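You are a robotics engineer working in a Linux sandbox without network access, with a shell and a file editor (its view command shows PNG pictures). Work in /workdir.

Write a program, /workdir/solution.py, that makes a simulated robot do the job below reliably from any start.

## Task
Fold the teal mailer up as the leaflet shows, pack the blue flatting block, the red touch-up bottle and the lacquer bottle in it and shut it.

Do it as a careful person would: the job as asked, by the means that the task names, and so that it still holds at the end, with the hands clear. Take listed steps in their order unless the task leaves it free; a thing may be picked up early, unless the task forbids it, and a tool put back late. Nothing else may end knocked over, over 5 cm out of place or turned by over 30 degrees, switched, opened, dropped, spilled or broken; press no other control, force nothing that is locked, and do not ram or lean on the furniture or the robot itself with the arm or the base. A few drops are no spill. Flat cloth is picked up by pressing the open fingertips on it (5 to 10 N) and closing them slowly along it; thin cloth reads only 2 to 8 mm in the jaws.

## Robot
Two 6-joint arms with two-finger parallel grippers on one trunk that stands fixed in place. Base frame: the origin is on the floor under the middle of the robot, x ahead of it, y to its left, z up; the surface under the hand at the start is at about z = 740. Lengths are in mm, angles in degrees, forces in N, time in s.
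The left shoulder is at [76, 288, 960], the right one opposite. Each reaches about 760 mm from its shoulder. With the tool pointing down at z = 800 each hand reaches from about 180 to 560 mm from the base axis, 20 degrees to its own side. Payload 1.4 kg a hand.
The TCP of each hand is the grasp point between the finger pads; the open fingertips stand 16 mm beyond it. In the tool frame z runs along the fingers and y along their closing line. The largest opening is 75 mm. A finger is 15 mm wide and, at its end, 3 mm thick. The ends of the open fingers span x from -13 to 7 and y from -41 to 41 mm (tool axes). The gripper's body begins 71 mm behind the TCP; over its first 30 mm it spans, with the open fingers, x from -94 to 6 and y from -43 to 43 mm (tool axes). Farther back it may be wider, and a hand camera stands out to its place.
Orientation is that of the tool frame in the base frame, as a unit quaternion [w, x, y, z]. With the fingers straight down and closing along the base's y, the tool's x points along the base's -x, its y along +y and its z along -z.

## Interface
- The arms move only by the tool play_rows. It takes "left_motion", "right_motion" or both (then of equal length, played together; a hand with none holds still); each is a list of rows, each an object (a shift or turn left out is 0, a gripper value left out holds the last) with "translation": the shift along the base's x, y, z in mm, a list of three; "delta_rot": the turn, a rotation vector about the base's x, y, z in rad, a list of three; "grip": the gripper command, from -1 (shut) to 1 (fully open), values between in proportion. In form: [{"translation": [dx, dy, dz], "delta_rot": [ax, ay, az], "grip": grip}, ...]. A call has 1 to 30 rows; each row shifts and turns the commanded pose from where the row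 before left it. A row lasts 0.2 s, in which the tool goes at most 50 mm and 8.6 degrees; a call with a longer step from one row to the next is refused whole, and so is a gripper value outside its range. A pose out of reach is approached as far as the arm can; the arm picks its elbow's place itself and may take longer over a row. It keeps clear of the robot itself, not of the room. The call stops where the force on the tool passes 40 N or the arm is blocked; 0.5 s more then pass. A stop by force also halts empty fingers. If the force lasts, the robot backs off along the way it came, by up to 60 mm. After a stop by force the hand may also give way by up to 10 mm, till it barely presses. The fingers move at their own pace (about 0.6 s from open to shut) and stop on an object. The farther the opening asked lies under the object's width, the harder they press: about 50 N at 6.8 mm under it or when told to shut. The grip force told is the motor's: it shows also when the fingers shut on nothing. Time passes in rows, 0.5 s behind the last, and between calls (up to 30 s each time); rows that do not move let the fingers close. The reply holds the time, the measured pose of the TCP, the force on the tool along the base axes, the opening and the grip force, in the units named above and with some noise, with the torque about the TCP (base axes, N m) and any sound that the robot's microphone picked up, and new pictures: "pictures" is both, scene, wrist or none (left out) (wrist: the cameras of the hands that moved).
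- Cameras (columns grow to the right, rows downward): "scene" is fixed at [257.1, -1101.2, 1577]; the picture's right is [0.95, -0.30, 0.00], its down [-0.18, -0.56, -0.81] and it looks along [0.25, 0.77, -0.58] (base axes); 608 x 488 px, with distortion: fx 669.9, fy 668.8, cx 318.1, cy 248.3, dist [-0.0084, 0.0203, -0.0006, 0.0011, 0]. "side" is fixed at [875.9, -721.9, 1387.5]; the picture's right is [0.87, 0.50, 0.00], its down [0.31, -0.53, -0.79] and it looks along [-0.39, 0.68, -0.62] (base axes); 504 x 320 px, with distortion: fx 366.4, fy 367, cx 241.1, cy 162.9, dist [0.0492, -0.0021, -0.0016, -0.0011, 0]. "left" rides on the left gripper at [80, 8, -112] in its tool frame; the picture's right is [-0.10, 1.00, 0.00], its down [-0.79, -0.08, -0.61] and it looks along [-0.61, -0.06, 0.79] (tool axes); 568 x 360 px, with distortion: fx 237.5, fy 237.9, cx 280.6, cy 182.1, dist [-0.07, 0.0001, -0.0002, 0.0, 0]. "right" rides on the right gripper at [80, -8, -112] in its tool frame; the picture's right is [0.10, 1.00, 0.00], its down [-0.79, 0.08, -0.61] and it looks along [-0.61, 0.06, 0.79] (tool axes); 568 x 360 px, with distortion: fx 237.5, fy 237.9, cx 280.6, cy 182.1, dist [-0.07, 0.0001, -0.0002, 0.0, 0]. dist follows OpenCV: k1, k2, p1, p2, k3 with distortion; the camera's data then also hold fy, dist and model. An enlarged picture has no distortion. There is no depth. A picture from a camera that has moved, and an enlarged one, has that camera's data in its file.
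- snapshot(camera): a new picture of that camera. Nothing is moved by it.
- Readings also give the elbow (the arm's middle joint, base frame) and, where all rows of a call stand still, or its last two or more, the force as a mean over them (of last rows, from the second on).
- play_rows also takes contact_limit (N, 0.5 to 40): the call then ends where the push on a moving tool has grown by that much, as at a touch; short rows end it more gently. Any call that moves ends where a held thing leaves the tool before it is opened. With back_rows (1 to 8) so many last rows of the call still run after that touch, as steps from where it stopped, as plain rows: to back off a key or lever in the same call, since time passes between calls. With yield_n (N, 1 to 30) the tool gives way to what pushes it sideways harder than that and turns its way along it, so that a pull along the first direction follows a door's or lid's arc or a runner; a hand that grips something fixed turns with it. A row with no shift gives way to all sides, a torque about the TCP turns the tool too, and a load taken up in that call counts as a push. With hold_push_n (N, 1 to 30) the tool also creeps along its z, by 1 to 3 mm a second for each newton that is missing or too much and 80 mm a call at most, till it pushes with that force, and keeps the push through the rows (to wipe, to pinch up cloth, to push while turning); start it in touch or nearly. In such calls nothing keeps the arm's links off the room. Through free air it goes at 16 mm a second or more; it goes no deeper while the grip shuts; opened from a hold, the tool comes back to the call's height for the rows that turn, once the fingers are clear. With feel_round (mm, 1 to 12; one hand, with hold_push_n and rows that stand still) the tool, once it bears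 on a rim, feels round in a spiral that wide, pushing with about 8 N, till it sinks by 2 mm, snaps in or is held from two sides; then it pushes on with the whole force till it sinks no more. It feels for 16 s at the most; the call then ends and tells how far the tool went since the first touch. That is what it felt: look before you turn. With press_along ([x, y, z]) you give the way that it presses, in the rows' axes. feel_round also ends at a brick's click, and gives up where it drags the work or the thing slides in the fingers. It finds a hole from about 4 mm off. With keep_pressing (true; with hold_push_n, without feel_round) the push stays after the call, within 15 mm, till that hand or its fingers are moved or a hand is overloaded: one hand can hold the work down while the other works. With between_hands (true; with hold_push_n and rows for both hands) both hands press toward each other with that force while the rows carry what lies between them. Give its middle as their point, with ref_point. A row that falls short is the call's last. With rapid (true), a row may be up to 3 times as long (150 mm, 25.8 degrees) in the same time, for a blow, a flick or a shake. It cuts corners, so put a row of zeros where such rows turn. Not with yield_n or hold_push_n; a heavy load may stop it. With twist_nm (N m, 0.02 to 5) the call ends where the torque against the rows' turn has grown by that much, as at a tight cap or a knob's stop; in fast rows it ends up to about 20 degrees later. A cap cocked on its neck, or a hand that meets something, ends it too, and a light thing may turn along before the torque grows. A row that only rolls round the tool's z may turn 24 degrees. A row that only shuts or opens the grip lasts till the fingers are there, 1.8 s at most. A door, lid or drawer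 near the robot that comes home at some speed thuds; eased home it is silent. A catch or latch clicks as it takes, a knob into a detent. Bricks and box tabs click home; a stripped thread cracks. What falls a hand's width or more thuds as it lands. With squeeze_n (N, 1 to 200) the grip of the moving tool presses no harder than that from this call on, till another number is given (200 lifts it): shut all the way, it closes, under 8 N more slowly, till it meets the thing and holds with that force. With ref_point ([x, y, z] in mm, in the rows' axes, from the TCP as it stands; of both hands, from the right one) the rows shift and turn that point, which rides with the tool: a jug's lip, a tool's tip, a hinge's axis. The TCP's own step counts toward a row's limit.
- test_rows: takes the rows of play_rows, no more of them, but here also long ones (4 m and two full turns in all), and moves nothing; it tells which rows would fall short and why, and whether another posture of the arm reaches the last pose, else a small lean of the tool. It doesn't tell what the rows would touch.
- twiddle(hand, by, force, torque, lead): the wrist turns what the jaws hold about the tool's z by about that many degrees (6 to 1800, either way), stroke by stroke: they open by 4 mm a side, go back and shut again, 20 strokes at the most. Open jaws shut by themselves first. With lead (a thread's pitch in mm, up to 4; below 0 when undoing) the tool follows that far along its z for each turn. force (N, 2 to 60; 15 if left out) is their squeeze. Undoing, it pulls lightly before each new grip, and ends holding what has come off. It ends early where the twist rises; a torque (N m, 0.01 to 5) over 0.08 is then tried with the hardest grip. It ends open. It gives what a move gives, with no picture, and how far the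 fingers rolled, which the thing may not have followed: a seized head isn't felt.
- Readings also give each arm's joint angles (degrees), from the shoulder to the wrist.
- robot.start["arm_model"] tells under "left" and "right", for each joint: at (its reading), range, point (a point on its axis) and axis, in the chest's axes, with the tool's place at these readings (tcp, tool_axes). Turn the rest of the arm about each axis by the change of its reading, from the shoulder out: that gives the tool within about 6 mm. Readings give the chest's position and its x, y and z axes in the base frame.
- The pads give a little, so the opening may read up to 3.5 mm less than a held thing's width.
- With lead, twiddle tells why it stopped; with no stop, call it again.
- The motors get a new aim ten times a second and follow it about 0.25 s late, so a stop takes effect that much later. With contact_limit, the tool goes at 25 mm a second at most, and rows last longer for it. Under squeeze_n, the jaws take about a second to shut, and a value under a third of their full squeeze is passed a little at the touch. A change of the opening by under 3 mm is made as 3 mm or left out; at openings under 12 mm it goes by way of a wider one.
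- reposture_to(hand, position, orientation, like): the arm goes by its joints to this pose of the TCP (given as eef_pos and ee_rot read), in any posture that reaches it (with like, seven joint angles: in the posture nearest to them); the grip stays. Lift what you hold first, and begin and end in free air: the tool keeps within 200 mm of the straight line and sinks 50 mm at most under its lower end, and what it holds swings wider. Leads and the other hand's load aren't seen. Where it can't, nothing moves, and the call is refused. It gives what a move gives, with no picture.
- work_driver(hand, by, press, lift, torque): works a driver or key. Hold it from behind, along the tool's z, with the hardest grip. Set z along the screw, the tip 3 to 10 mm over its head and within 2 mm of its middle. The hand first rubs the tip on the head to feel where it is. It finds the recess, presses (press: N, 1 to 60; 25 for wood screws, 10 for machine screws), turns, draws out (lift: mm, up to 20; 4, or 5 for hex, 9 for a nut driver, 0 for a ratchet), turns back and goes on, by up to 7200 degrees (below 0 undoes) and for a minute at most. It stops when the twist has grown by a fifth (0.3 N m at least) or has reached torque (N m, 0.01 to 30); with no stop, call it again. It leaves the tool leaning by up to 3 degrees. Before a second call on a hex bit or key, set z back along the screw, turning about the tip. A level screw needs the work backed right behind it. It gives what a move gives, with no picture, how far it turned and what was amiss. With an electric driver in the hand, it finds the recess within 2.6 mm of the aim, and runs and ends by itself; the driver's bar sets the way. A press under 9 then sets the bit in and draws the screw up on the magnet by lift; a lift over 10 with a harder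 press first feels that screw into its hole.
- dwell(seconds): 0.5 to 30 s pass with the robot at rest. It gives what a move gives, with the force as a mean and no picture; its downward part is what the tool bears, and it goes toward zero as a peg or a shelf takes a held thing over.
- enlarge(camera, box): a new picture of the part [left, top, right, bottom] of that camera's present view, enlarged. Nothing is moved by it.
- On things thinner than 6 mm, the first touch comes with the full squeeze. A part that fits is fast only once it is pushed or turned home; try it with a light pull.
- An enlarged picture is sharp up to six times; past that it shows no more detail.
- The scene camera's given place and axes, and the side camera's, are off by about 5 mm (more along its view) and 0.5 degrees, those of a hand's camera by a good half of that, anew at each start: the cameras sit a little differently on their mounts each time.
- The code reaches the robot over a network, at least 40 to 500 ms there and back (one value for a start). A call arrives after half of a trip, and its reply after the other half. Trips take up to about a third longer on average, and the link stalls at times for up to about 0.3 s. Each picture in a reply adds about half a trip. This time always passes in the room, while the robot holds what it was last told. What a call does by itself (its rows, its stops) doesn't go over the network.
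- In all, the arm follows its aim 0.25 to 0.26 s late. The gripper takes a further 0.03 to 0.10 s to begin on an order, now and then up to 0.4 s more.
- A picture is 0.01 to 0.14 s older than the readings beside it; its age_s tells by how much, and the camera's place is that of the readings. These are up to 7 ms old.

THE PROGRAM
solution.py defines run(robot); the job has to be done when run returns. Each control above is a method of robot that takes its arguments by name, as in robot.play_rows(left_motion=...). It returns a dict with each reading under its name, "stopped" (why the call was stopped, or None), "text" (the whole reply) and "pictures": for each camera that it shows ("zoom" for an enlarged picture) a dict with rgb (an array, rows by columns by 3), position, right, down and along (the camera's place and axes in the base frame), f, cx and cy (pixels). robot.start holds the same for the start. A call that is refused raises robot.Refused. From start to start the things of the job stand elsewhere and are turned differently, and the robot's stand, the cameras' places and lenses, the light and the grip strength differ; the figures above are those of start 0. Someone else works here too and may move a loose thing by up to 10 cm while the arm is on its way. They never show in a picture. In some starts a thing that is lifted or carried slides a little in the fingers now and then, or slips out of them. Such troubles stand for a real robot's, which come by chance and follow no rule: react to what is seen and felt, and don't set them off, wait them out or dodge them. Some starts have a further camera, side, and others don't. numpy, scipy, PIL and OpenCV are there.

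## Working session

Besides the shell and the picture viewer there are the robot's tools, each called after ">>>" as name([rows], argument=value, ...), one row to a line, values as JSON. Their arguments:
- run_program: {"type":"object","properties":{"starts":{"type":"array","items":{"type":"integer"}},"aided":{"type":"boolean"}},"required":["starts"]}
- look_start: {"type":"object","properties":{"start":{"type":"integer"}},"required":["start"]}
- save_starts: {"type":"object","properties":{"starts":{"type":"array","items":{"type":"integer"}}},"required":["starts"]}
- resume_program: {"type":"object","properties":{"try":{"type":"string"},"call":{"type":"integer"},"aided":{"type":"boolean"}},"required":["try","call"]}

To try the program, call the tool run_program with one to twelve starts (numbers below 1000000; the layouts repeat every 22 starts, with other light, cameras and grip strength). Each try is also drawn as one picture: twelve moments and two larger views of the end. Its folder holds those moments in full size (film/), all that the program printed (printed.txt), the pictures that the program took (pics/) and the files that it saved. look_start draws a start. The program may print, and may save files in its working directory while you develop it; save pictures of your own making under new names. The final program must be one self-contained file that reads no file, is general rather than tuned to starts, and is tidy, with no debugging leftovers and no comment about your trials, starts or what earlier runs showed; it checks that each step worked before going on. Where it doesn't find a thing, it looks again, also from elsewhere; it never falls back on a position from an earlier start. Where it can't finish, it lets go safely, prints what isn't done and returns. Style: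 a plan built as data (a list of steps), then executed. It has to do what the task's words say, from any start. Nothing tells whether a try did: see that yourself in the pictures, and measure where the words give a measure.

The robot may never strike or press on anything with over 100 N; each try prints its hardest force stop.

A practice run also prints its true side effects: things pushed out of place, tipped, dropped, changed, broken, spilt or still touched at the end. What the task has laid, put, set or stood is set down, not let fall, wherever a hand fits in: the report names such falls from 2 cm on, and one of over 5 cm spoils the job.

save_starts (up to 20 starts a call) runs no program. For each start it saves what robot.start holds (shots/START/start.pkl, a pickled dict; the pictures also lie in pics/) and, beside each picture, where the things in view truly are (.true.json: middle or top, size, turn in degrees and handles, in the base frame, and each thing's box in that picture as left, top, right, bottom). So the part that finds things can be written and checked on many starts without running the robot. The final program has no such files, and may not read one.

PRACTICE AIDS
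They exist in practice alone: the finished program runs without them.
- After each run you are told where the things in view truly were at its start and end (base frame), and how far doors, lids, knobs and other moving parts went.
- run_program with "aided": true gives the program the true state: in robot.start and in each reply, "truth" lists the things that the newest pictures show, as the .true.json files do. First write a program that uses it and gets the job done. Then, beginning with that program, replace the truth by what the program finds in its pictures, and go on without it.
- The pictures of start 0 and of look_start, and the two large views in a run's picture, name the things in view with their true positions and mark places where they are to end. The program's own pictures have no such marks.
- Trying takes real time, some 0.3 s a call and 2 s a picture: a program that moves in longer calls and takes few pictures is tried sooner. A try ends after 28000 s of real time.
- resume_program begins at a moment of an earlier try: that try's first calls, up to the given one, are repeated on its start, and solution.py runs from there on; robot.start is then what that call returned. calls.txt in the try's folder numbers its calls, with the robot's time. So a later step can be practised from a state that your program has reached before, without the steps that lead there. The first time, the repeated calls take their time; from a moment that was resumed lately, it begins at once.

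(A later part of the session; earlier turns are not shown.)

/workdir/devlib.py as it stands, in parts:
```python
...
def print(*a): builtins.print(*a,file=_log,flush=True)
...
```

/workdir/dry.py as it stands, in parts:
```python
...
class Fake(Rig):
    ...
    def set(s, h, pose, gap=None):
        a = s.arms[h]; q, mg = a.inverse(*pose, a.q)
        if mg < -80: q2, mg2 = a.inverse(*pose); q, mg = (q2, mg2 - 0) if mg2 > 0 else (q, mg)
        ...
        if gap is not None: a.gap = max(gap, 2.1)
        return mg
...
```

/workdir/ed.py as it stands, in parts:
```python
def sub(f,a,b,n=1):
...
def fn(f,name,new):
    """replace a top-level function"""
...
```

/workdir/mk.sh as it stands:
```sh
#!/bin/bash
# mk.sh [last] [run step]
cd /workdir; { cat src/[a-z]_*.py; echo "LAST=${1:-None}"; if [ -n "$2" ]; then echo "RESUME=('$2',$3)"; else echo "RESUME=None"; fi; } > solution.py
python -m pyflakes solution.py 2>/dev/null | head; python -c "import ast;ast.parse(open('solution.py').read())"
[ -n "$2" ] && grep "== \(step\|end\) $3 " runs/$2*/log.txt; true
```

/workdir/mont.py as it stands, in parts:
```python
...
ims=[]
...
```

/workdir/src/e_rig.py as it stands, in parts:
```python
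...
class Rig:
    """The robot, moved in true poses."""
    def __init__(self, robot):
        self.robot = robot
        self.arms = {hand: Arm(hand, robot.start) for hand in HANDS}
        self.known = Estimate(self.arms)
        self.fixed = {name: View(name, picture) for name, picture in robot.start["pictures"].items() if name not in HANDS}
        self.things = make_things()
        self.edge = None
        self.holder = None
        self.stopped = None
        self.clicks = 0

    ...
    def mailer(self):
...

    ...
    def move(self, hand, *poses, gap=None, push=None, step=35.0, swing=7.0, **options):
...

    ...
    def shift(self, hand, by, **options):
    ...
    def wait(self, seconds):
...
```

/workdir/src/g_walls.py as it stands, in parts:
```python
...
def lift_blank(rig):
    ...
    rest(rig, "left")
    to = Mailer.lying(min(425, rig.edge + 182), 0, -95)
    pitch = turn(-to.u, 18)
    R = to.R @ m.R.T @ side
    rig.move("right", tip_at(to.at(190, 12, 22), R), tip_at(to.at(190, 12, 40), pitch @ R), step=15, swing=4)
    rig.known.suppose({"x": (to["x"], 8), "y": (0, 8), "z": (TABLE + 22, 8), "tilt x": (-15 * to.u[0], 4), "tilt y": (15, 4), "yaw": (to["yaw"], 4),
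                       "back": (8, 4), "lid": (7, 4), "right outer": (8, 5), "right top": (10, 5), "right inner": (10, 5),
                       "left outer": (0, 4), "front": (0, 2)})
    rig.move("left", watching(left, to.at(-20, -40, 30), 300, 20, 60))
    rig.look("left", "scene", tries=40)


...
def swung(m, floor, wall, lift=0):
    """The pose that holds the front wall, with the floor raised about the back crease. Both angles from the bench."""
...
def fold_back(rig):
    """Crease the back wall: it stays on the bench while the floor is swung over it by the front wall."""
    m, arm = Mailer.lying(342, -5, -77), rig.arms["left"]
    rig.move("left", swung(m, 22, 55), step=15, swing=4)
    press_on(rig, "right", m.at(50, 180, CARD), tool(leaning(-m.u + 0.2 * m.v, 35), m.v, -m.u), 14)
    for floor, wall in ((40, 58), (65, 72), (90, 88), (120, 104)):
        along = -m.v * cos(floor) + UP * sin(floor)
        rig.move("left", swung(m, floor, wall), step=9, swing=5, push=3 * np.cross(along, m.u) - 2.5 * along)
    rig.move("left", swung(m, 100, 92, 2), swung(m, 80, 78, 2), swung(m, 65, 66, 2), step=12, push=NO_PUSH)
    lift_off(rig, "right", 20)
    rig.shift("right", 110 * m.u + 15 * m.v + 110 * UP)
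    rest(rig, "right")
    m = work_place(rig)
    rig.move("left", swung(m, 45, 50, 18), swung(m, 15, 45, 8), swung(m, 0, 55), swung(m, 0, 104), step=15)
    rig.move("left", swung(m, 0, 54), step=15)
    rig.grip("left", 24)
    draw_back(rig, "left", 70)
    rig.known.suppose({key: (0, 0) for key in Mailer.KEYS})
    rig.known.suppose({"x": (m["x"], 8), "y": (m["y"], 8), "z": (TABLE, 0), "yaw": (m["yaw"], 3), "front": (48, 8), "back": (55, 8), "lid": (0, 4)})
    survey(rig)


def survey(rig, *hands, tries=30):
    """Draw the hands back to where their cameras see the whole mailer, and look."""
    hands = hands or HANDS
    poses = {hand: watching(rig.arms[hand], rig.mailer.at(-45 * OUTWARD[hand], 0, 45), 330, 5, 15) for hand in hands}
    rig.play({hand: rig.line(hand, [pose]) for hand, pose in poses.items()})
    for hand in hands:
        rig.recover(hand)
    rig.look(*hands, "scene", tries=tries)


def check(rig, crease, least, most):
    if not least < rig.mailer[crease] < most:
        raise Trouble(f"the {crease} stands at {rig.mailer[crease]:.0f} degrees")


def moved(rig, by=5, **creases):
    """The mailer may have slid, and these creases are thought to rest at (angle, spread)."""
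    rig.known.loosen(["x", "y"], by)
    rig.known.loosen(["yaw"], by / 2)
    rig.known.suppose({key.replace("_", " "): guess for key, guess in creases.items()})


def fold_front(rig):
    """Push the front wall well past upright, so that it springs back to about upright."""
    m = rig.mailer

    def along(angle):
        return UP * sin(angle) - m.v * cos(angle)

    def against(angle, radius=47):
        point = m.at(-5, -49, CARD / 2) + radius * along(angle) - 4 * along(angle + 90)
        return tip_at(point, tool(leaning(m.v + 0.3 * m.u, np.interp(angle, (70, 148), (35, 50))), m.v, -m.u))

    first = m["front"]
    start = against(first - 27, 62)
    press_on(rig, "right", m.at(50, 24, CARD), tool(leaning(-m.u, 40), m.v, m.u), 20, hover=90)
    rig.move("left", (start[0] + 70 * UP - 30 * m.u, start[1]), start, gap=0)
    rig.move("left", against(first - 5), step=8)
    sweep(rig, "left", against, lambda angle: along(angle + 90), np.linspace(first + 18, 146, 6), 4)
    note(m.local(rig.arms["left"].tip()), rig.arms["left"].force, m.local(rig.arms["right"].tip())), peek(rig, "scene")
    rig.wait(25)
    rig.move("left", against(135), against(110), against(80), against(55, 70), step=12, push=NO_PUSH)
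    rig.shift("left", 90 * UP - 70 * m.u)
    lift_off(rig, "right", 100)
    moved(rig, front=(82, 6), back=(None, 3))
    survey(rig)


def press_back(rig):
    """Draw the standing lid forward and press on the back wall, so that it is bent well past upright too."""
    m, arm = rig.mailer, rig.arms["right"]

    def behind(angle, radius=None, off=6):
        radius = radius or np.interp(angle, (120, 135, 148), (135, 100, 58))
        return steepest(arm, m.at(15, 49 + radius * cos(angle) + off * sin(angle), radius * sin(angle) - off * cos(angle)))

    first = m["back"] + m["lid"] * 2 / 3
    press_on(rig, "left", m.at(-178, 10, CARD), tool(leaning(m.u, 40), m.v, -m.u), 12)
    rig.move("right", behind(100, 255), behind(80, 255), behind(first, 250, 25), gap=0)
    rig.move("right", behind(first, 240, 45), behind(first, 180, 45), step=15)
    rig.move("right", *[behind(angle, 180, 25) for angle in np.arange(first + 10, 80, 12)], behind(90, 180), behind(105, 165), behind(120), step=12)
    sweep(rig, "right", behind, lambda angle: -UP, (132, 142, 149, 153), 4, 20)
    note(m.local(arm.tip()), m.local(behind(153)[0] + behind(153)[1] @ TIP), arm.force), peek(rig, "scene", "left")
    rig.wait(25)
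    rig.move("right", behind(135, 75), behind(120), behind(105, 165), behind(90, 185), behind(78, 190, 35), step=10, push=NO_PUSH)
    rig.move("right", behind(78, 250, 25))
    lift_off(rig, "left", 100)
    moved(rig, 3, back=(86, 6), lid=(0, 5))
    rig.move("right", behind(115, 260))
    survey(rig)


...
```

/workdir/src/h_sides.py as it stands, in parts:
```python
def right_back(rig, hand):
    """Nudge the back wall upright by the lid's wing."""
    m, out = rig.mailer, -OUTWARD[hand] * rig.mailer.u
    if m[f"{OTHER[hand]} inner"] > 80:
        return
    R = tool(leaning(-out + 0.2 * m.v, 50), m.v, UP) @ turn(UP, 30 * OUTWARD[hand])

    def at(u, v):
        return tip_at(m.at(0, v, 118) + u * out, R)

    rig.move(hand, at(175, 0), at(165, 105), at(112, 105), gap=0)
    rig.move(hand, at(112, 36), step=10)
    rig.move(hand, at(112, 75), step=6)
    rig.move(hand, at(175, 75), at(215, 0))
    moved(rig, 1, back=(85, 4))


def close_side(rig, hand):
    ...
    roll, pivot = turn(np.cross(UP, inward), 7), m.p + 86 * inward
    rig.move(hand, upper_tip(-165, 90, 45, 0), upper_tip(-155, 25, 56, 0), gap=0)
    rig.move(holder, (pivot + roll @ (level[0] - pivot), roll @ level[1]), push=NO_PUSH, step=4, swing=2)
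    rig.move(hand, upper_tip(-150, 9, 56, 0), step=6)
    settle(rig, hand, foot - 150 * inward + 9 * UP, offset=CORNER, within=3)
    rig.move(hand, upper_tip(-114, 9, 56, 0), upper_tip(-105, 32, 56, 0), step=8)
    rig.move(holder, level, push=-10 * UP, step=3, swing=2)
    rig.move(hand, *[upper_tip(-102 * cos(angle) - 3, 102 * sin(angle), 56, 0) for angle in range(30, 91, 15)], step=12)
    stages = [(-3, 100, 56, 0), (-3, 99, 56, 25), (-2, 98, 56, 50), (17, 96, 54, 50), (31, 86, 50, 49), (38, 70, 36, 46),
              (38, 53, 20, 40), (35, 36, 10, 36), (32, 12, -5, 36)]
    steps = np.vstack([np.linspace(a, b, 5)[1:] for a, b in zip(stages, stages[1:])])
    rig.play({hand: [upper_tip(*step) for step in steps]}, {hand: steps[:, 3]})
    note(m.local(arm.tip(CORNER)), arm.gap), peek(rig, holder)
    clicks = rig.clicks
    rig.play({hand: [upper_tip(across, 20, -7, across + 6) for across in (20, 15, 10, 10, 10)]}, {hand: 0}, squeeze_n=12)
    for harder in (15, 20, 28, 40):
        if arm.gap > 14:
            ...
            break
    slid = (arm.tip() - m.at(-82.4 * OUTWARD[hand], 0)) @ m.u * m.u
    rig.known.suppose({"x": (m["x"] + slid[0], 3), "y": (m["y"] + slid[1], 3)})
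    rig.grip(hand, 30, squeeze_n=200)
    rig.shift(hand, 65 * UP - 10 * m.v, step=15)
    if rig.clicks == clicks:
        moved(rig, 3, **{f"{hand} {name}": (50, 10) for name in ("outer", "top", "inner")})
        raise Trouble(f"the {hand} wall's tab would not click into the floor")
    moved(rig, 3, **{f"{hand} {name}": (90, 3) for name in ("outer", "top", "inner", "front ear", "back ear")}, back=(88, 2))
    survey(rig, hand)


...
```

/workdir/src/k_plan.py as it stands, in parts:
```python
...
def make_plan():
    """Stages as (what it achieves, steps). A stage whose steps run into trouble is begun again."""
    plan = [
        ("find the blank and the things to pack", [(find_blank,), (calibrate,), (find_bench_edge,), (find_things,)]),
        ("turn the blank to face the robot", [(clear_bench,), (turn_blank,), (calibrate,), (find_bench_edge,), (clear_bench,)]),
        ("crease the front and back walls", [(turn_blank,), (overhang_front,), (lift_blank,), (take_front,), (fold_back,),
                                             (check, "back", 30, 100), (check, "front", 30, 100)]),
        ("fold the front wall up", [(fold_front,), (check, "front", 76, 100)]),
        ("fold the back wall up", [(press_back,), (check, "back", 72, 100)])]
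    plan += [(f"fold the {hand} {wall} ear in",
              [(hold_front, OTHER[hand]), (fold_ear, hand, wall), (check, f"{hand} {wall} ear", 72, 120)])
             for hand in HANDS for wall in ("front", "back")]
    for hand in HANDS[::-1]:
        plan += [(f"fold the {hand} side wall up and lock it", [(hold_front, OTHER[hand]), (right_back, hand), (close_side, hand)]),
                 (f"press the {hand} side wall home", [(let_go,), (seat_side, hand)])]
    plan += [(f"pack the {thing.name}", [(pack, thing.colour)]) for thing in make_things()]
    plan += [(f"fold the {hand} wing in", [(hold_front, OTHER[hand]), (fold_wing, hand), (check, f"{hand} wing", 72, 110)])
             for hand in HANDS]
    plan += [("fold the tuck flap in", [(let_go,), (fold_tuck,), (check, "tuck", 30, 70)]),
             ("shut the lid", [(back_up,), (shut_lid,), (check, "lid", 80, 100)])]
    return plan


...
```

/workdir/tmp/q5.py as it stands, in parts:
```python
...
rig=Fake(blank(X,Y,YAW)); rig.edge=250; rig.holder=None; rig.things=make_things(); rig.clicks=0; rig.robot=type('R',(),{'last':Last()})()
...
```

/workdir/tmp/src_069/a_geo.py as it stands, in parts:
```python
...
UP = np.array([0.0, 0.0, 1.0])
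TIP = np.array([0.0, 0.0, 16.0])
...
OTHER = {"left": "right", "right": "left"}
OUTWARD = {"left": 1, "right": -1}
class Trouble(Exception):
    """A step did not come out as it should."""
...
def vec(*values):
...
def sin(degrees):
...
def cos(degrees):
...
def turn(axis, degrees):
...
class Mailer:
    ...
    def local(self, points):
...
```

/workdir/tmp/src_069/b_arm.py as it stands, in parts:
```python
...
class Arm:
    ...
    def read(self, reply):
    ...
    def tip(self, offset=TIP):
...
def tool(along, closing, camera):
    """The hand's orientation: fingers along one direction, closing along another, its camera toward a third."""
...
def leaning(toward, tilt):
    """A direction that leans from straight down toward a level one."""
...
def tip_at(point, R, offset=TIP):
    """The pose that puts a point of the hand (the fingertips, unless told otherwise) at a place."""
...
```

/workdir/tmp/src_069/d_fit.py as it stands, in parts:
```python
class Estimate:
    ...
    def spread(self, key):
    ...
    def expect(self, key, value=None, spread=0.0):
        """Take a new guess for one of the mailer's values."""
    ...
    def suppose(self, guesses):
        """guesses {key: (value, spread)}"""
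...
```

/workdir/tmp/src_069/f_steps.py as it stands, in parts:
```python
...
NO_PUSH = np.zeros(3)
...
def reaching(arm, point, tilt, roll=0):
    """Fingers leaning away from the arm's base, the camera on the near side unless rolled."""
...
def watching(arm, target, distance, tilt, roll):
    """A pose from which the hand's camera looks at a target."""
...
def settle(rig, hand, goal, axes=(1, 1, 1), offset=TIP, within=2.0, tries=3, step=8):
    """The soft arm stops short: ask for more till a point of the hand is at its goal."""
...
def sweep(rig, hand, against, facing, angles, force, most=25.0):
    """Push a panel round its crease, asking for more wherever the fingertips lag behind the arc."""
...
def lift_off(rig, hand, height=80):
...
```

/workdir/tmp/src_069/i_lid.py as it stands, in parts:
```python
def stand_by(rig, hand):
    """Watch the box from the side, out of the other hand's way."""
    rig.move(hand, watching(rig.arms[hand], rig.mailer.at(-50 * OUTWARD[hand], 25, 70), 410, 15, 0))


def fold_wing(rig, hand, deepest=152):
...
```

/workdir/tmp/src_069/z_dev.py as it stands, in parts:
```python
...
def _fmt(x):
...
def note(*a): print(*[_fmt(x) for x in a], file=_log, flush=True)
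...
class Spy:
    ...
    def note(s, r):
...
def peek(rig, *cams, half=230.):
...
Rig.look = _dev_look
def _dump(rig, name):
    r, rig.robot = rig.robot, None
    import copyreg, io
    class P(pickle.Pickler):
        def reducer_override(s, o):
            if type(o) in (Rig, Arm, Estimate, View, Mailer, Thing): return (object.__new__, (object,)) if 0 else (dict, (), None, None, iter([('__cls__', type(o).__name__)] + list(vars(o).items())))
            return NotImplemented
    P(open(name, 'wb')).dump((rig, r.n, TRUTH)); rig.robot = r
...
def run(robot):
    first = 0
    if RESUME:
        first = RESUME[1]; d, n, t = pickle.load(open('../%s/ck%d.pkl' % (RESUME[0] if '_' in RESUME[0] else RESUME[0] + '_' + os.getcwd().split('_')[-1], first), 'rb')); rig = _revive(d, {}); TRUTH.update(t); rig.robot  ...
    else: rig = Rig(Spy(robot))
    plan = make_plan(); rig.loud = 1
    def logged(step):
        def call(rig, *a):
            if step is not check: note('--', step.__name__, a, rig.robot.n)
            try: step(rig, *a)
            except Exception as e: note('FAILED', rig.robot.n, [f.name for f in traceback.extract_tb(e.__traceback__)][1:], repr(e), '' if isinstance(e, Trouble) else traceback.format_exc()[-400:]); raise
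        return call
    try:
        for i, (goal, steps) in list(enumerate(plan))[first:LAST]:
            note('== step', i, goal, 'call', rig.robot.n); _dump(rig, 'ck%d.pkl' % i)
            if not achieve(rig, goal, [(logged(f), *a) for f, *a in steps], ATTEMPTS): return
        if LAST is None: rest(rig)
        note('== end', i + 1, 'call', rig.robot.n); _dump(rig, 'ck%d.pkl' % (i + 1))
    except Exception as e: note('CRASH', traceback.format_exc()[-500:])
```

```bash
cd /workdir; grep -A42 "\-- overhang_front" runs/070_start17/log.txt | grep -v "! moved" | cut -c1-300 | sed -E "s/740. +-?0. +-?0. //"; python mont.py m.jpg 4 460 $(ls runs/070_start17/v2[0-3]* | tail -16)
```

```text
-- overhang_front [] 150
overhang -56.1 [371. -1. 261.3]
look 164 [0.68 0.68 0.72] [284.2 -2.8 -89.4]  | true [280.0, -2.0, 742.0] y-89.0 t0
overhang 39.3 [284.2 -2.8 -89.4]
-- lift_blank [] 164
seesaw 744.9 [179. 40.5 736. ] 209.0 [-0.4 0.7 3.1]
pinch 2.1
look 184 [0.44 0.42] [386.1 -7.8 764.9 2.1 14. -95.7] back=8 lid=4 RO=10 RT=10 RI=10 | true [383.0, -6.0, 766.0] y-96.0 t14 RI=10 RO=7 RT=10
-- take_front [] 184
pinch 2.4
-- fold_back [] 190
look 212 [0.51 0.45 0.49] [403.4 -11.8 -90.3] front=49 back=34 lid=-3 | true [400.0, -10.0, 741.0] y-90.0 t0 front=48 RO=7
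== step 3 fold the front wall up call 212
-- fold_front [] 212
[ -5.1 -13.4 31.8] [-3.3 0.4 3.6] [51.1 22.3 2.7]
peek 229 [401.0, -10.0, 741.0] y-91.0 t0 back=32 front=136 LFE=-3 RFE=-5 RO=4
look 238 [0.13 0.22 0.04] [455.1 -18.2 -91.5] front=68 back=27 lid=-4 | true [410.0, -11.0, 768.0] y-91.0 t32 front=80 RO=3
FAILED 238 [check] Trouble('the front stands at 68 degrees') 
look 252 [0.15 0.38 0.17] [435.6 -20.3 -89.4] front=84 back=-7 lid=-4 | true [410.0, -11.0, 768.0] y-91.0 t32 front=80 RO=3
-- fold_front [] 252
[-10.7 -19.7 22.2] [-6.3 1.7 1.1] [53. 27.5 2.2]
peek 271 [428.0, -7.0, 774.0] y-99.0 t41 back=41 front=77 RO=3
look 280 [0.23 0.18 0.14] [438. -18.1 -94. ] front=99 lid=-3 | true [422.0, -7.0, 768.0] y-100.0 t33 front=77 RO=3
== step 4 fold the back wall up call 280
-- press_back [] 280
[14.5 1.4 31.3] [15. 0. 31.7] [-1.2 0. -0.3]
peek 296 [403.0, -3.0, 742.0] y-103.0 t0 back=18 front=77 RO=3
look 306 [0.36 0.51 0.16] [ 414.3 -10.6 -103.3] front=100 back=-4 lid=4 | true [405.0, -4.0, 757.0] y-103.0 t18 front=77 RO=3
FAILED 306 [check] Trouble('the back stands at -4 degrees') 
look 320 [0.38 0.41 0.53] [ 407.6 -2.5 -103.1] front=94 back=-2 lid=2 | true [405.0, -4.0, 757.0] y-103.0 t18 front=77 RO=3
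-- press_back [] 320
# 325 stopped in row 19 (right hand): the force on the tool passed its limit at 40 N (the readings are from after the stop); the commanded pose is now the measured one
[14.3 1.7 32.9] [15. 0. 31.7] [ 0.5 -0.8 0. ]
peek 335 [351.0, 24.0, 743.0] y-113.0 t2 back=10 front=77 lid=-2 RO=3
look 346 [0.59 0.50 0.64] [ 356.1 24.7 -113.3] front=95 back=2 lid=-3 | true [352.0, 24.0, 749.0] y-113.0 t9 front=77 RO=3
FAILED 346 [check] Trouble('the back stands at 2 degrees') 
look 358 [0.54 0.65 0.71] [ 355.9 24.5 -113. ] front=97 back=2 lid=-3 | true [352.0, 24.0, 749.0] y-113.0 t9 front=77 RO=3
-- press_back [] 358
[16. 0.7 31.8] [15. 0. 31.7] [-0.4 -1.3 -0.2]
peek 373 [309.0, 46.0, 750.0] y-117.0 t10 back=11 front=77 RO=3
look 383 [0.57 0.57 0.53] [ 313.2 46.3 -117.6] front=97 lid=-2 | true [309.0, 46.0, 750.0] y-117.0 t10 back=11 front=77 RO=3
FAILED 383 [check] Trouble('the back stands at 1 degrees') 
```

View /workdir/m.jpg

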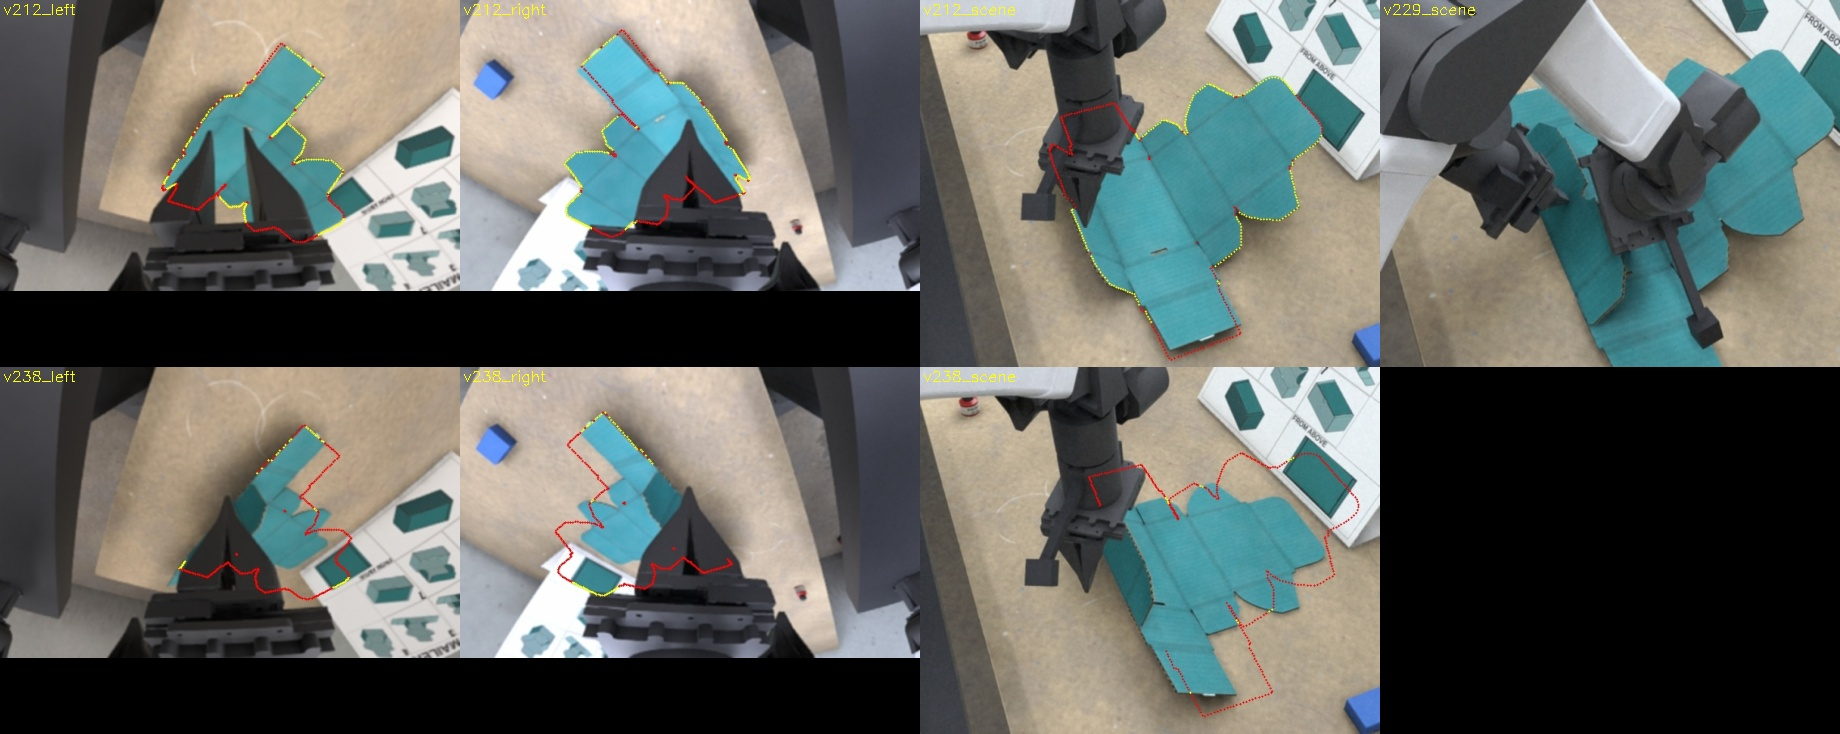

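```bash
cd /workdir; for d in runs/06[3-8]_* runs/070_*; do echo "$(basename $d) $(grep -A4 '\-- fold_back' $d/log.txt | grep look | head -1 | cut -c1-170 | sed -E 's/740. +-?0. +-?0. //')"; done; python - <<'E'
from PIL import Image
im=Image.open('/workdir/runs/070_start17/film.png'); print(im.size)
E
ls runs/070_start17/film; sed -n 191,212p runs/070_start17/calls.txt | tr '\n' ' '
```

```text
063_start8 
064_start0 
064_start17 
064_start2 
064_start20 
065_start0 
065_start14 
065_start17 
065_start3 
066_start0 
066_start14 
066_start17 
066_start3 
067_start3 
068_start0 look 225 [0.52 0.52 0.54] [395.3 -9.3 -90.4] front=46 back=45 lid=5 | true [406.0, -12.0, 741.0] y-92.0 t0 front=47
068_start14 
068_start3 look 167 [0.62 0.58 0.75] [402.6 -12.1 -90.6] front=49 back=45 | true [397.0, -14.0, 741.0] y-91.0 t0 front=50
068_start9 look 200 [0.49 0.48 0.67] [401.1 -15. -91.7] front=48 back=47 | true [401.0, -25.0, 741.0] y-92.0 t0 front=48 RO=2
070_start0 look 229 [0.51 0.51 0.54] [395.3 -8.9 -90.7] front=46 back=44 lid=4 | true [406.0, -11.0, 741.0] y-92.0 t0 front=47
070_start14 look 197 [0.63 0.55 0.58] [416.7 -24.5 -89.5] front=48 back=47 lid=-2 | true [421.0, -17.0, 741.0] y-89.0 t0 front=49
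070_start17 look 212 [0.51 0.45 0.49] [403.4 -11.8 -90.3] front=49 back=34 lid=-3 | true [400.0, -10.0, 741.0] y-90.0 t0 front=48 RO=7
070_start3 look 170 [0.61 0.55 0.74] [400.2 -11.8 -90.8] front=48 back=46 | true [394.0, -14.0, 741.0] y-91.0 t0 front=49
070_start6 look 194 [0.54 0.50 0.67] [399.5 -9.9 -90.5] front=49 back=43 | true [402.0, -13.0, 741.0] y-91.0 t0 front=48
070_start9 look 206 [0.48 0.39 0.62] [401.1 -15.7 -91.5] front=48 back=44 | true [401.0, -26.0, 741.0] y-92.0 t0 front=48 RO=3
(1280, 1000)
00_0s.png
01_22s.png
02_59s.png
03_84s.png
04_113s.png
05_160s.png
06_199s.png
07_278s.png
08_357s.png
09_467s.png
10_677s.png
11_733s.png
191 271.6 s play_rows 192 273.9 s play_rows 193 275.1 s play_rows 194 276.3 s play_rows 195 278.1 s play_rows 196 279.5 s play_rows 197 281.2 s play_rows 198 283.0 s play_rows 199 285.0 s play_rows 200 287.8 s play_rows 201 288.8 s play_rows 202 289.6 s play_rows 203 291.2 s play_rows 204 294.6 s play_rows 205 299.1 s play_rows 206 301.3 s play_rows 207 302.5 s play_rows 208 304.1 s play_rows 209 306.5 s play_rows 210 306.6 s snapshot 211 306.7 s snapshot 212 306.8 s enlarge 
```

```bash
cd /workdir; cat tmp/q5.py; python - <<'E'
exec(open('/workdir/ed.py').read())
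fn('f_steps.py','watching','''def watching(arm, target, distance, tilt, roll, clear=0):
    """A pose from which the hand's camera looks at a target, tipped up by some degrees to keep the fingers clear of it."""
    R = reaching(arm, target, tilt + clear, roll)
    return target - R @ (vec(80, 0, -112) + distance * vec(-sin(38 - clear), 0, cos(38 - clear))), R
''')
sub('g_walls.py','330, 5, 15)','330, 5, 15, 19)')
sub('i_lid.py','410, 15, 0))','410, 15, 0))')
fn('g_walls.py','check','''def check(rig, crease, least, most):
    if not least < rig.mailer[crease] < most:
        raise Trouble(f"the {crease} stands at {rig.mailer[crease]:.0f} degrees")
    rig.known.expect(crease, None, min(3, rig.known.spread(crease)))
''')
sub('g_walls.py','''    rig.known.suppose({key.replace("_", " "): guess for key, guess in creases.items()})
''','''    guesses = {key.replace("_", " "): guess for key, guess in creases.items()}
    rig.known.suppose({key: guess for key, guess in guesses.items() if key not in rig.locked})
''')
sub('g_walls.py','''    """The mailer may have slid, and these creases are thought to rest at (angle, spread)."""''','''    """The mailer may have slid, and these creases, unless locked, are thought to rest at (angle, spread)."""''')
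sub('e_rig.py','''        self.holder = None
''','''        self.holder = None
        self.locked = set()
''')
sub('h_sides.py','''    moved(rig, 3, **{f"{hand} {name}": (90, 3) for name in ("outer", "top", "inner", "front ear", "back ear")}, back=(88, 2))
''','''    square = [f"{hand} {name}" for name in ("outer", "top", "inner", "front ear", "back ear")]
    square += ["front", "back"] * bool(rig.locked)
    moved(rig, 3, **{"back": (88, 2), **dict.fromkeys(square, (90, 0))})
    rig.locked.update(square)
''')
sub('h_sides.py','''    if m[f"{OTHER[hand]} inner"] > 80:''','''    if rig.locked:''')
# hand-over between the front and the back wall
sub('g_walls.py','''    first = m["front"]
    start = against(first - 27, 62)
''','''    first = m["front"]
    if first > 74 or m["back"] > 65:
        return
    start = against(first - 27, 62)
''')
sub('g_walls.py','''    lift_off(rig, "right", 100)
    moved(rig, front=(82, 6), back=(None, 3))
    survey(rig)
''','''    moved(rig, 3, front=(82, 6))
''')
sub('g_walls.py','''tool(leaning(m.u, 40), m.v, -m.u), 12)
''','''tool(leaning(m.u, 40), m.v, -m.u), 12)
    if arm.push.any():
        lift_off(rig, "right", 100)
''')
sub('g_walls.py','''    """Push the front wall well past upright, so that it springs back to about upright."""''','''    """Push the front wall well past upright, so that it springs back to about upright.

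    The right hand goes on holding the floor down, since the lid's weight could now tip the blank over.
    """''')
sub('k_plan.py','''        ("fold the front wall up", [(fold_front,), (check, "front", 76, 100)]),
        ("fold the back wall up", [(press_back,), (check, "back", 72, 100)])]''','''        ("fold the front and back walls up", [(fold_front,), (press_back,), (check, "back", 72, 100), (check, "front", 60, 100)])]''')
sub('k_plan.py','(check, "back", 30, 100), (check, "front", 30, 100)','(check, "back", 22, 100), (check, "front", 22, 100)')
sub('k_plan.py','(check, f"{hand} wing", 72, 110)','(check, f"{hand} wing", 87, 112)')
sub('k_plan.py','(check, "lid", 80, 100)','(check, "lid", 80, 115)')
fn('i_lid.py','fold_wing','''def fold_wing(rig, hand):
    """The push begins low down and far out on the wing, where its own crease gives before the lid's does."""
    m, s, arm, name = rig.mailer, -OUTWARD[hand], rig.arms[hand], f"{hand} wing"
    deepest = 158 if m[name] < 60 else 166

    def along(angle):
        return s * m.u * cos(angle) - m.v * sin(angle)

    def against(angle, off=4):
        R = tool(leaning(-s * m.u + m.v * (0.1 + angle / 400), 50), m.v, UP) @ turn(UP, -25 * s)
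        radius, height = (np.interp(angle, (50, 100), ends) for ends in ((46, 41), (105, 117)))
        return tip_at(m.at(74.4 * s, 49, height) + radius * along(angle) - off * along(angle + 90), R)

    p, R = against(0, 26)
    rig.move(hand, (p + 80 * s * m.u + 30 * UP - 90 * m.v, R), (p + 60 * s * m.u, R), gap=0)
    rig.move(hand, (p, R), step=15)
    settle(rig, hand, p, offset=np.zeros(3), within=3)
    sweep(rig, hand, against, lambda angle: along(angle + 90), np.linspace(25, deepest, 6), 2, 16)
    note(m.local(arm.tip()), m.local(against(deepest)[0] + against(deepest)[1] @ TIP)), peek(rig, hand, "scene")
    rig.wait(15)
    rig.move(hand, against(130), against(95), against(55), step=10, push=NO_PUSH)
    rig.shift(hand, 60 * s * m.u + 40 * UP - 30 * m.v)
    moved(rig, 3, **{name: (93, 10)}, lid=(0, 5))
    survey(rig, hand)
''')
# diagnostics
sub('g_walls.py','''    for floor, wall in ((40, 58), (65, 72), (90, 88), (120, 104)):
''','''    peek(rig, "scene", half=300)
    for floor, wall in ((40, 58), (65, 72), (90, 88), (120, 104)):
''')
sub('g_walls.py','''    rig.move("left", swung(m, 100, 92, 2),''','''    peek(rig, "scene", "right", half=300)
    rig.move("left", swung(m, 100, 92, 2),''')
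sub('h_sides.py','''    stages = [(-3, 100, 56, 0),''','''    peek(rig, holder, "scene")
    stages = [(-3, 100, 56, 0),''')
sub('z_dev.py','''def _dump(rig, name):''','''_trace = open('trace.txt', 'w'); _take = Rig.take
def _dev_take(rig, reply):
    r = _take(rig, reply); m = rig.mailer
    print(rig.robot.n, traceback.extract_stack()[-4].name, ' | '.join('%s tip%s aim%s g%.0f F%s' % (h[0], _fmt(m.local(a.tip()).round().astype(int)), _fmt(m.local(a.aim[0] + a.aim[1] @ TIP).round().astype(int)), a.gap, _fmt((a.force @ m.R).round().astype(int))) for h, a in rig.arms.items()), file=_trace, flush=True)
    return r
Rig.take = _dev_take
def _dump(rig, name):''')
sub('z_dev.py',"vars(rig).setdefault('clicks', 0);","vars(rig).setdefault('locked', set());")
E
python tmp/q5.py 394 -8 -91 'survey|wing' 2>&1 | cut -c1-200
```

```text
exec(open('/workdir/dry.py').read())
def keep(*a): pass
def truth_of(n): return ''
import io,contextlib,re,sys
class Last(dict):
    def __missing__(s,k): return 0
X,Y,YAW=map(float,sys.argv[1:4]); PAT=sys.argv[4] if len(sys.argv)>4 else 'lump|pitch|body|HAND|cam|rail'
st={}
rig=Fake(blank(X,Y,YAW)); rig.edge=250; rig.holder=None; rig.things=make_things(); rig.clicks=0; rig.robot=type('R',(),{'last':Last()})()
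for t,p in zip(rig.things,((590,-335,750),(450,440,760),(560,490,760))): t.p=vec(*p)
def go(f,*a,**new):
    rig.known.x[60:]=blank(X,Y,YAW,**st).state; b=io.StringIO()
    with contextlib.redirect_stdout(b):
        try: f(rig,*a)
        except Trouble as e: pass
    r={}
    for l in b.getvalue().split('\n'):
        if ' mg' not in l: continue
        mg=float(l.split(' mg')[1][:3]); h=l[25]; sub=l[:24].strip().split('>')[-1]
        if mg<8: r[h+':'+sub+':mg']=min(mg,r.get(h+':'+sub+':mg',99))
        for k,v in re.findall(r'(\S+)=(\S+)',l):
            if re.search(PAT,k): r[h+':'+sub[:5]+':'+k]=min(float(v),r.get(h+':'+sub[:5]+':'+k,99))
    print(f.__name__,a,' '.join('%s=%d'%kv for kv in r.items())); st.update(new)
st.update(front=48,back=48); go(survey); go(fold_front,front=83); go(press_back,back=88)
for h in HANDS:
    go(hold_front,OTHER[h],front=90)
    for w in ('front','back'): go(fold_ear,h,w,**{f'{h}_{w}_ear':88})
for h in HANDS[::-1]:
    go(hold_front,OTHER[h]); go(right_back,h,back=90); go(close_side,h,**{f'{h}_{n}':90 for n in ('outer','top','inner')}); go(let_go); go(seat_side,h)
for h in HANDS: go(hold_front,OTHER[h]); go(fold_wing,h,**{f'{h}_wing':90})
go(let_go); go(fold_tuck,tuck=45); go(back_up); go(shut_lid)
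survey () 
Traceback (most recent call last):
  File "/workdir/tmp/q5.py", line 24, in <module>
    st.update(front=48,back=48); go(survey); go(fold_front,front=83); go(press_back,back=88)
                                             ~~^^^^^^^^^^^^^^^^^^^^^
  File "/workdir/tmp/q5.py", line 14, in go
    try: f(rig,*a)
         ~^^^^^^^^
  File "<string>", line 1330, in fold_front
  File "<string>", line 1301, in moved
AttributeError: 'Fake' object has no attribute 'locked'
```

```bash
cd /workdir; sed -i 's/rig.holder=None; rig.things/rig.holder=None; rig.locked=set(); rig.things/' tmp/q5.py; python tmp/q5.py 394 -8 -91 'lump|pitch|body|HAND|cam|rail|surv' 2>&1 | cut -c1-260; python tmp/q5.py 410 -24 -91 'xx' 2>&1 | cut -c1-200 | grep mg
```

```text
survey () 
fold_front () l:sweep:fin:HAND=30 l:sweep:rail:HAND=28 l:fold_:fin:HAND=32 l:fold_:rail:HAND=31
press_back () 
hold_front ('right',) 
fold_ear ('left', 'front') 
fold_ear ('left', 'back') l:sweep:rail:LW=-1 l:fold_:rail:LW=1
hold_front ('left',) 
fold_ear ('right', 'front') 
fold_ear ('right', 'back') r:sweep:rail:RW=-1 r:fold_:rail:RW=1
hold_front ('left',) 
right_back ('right',) 
close_side ('right',) r:close:rail:tuck=9 r:close:rail:lid=9 r:close:rail:RW=9 r:close:lump:tuck=5 r:close:lump:HAND=30
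let_go () l:surve:fin:HAND=43 l:surve:rail:HAND=43
seat_side ('right',) r:seat_:lump:tuck=10
hold_front ('right',) 
right_back ('left',) 
close_side ('left',) l:close:rail:tuck=9 l:close:rail:lid=9 l:close:rail:LW=9 l:close:lump:tuck=5 l:close:lump:HAND=30
let_go () 
seat_side ('left',) l:seat_:lump:tuck=9
hold_front ('right',) 
fold_wing ('left',) 
hold_front ('left',) l:hold_:rail:LW=-1 l:pinch:rail:LW=-1
fold_wing ('right',) 
let_go () l:let_g:rail:LW=-1
fold_tuck () r:fold_:fin:HAND=42 r:fold_:rail:HAND=43
back_up () l:back_:rail:back=9 l:back_:rail:lid=8 l:back_:rail:LW=8 l:back_:rail:LO=8
shut_lid () r:trace:rail:tuck=-1 r:shut_:rail:tuck=1 r:lift_:rail:tuck=1
fold_tuck () r:fold_tuck:mg=7
```

```bash
cd /workdir; ./mk.sh
```

```text
(no output)
```

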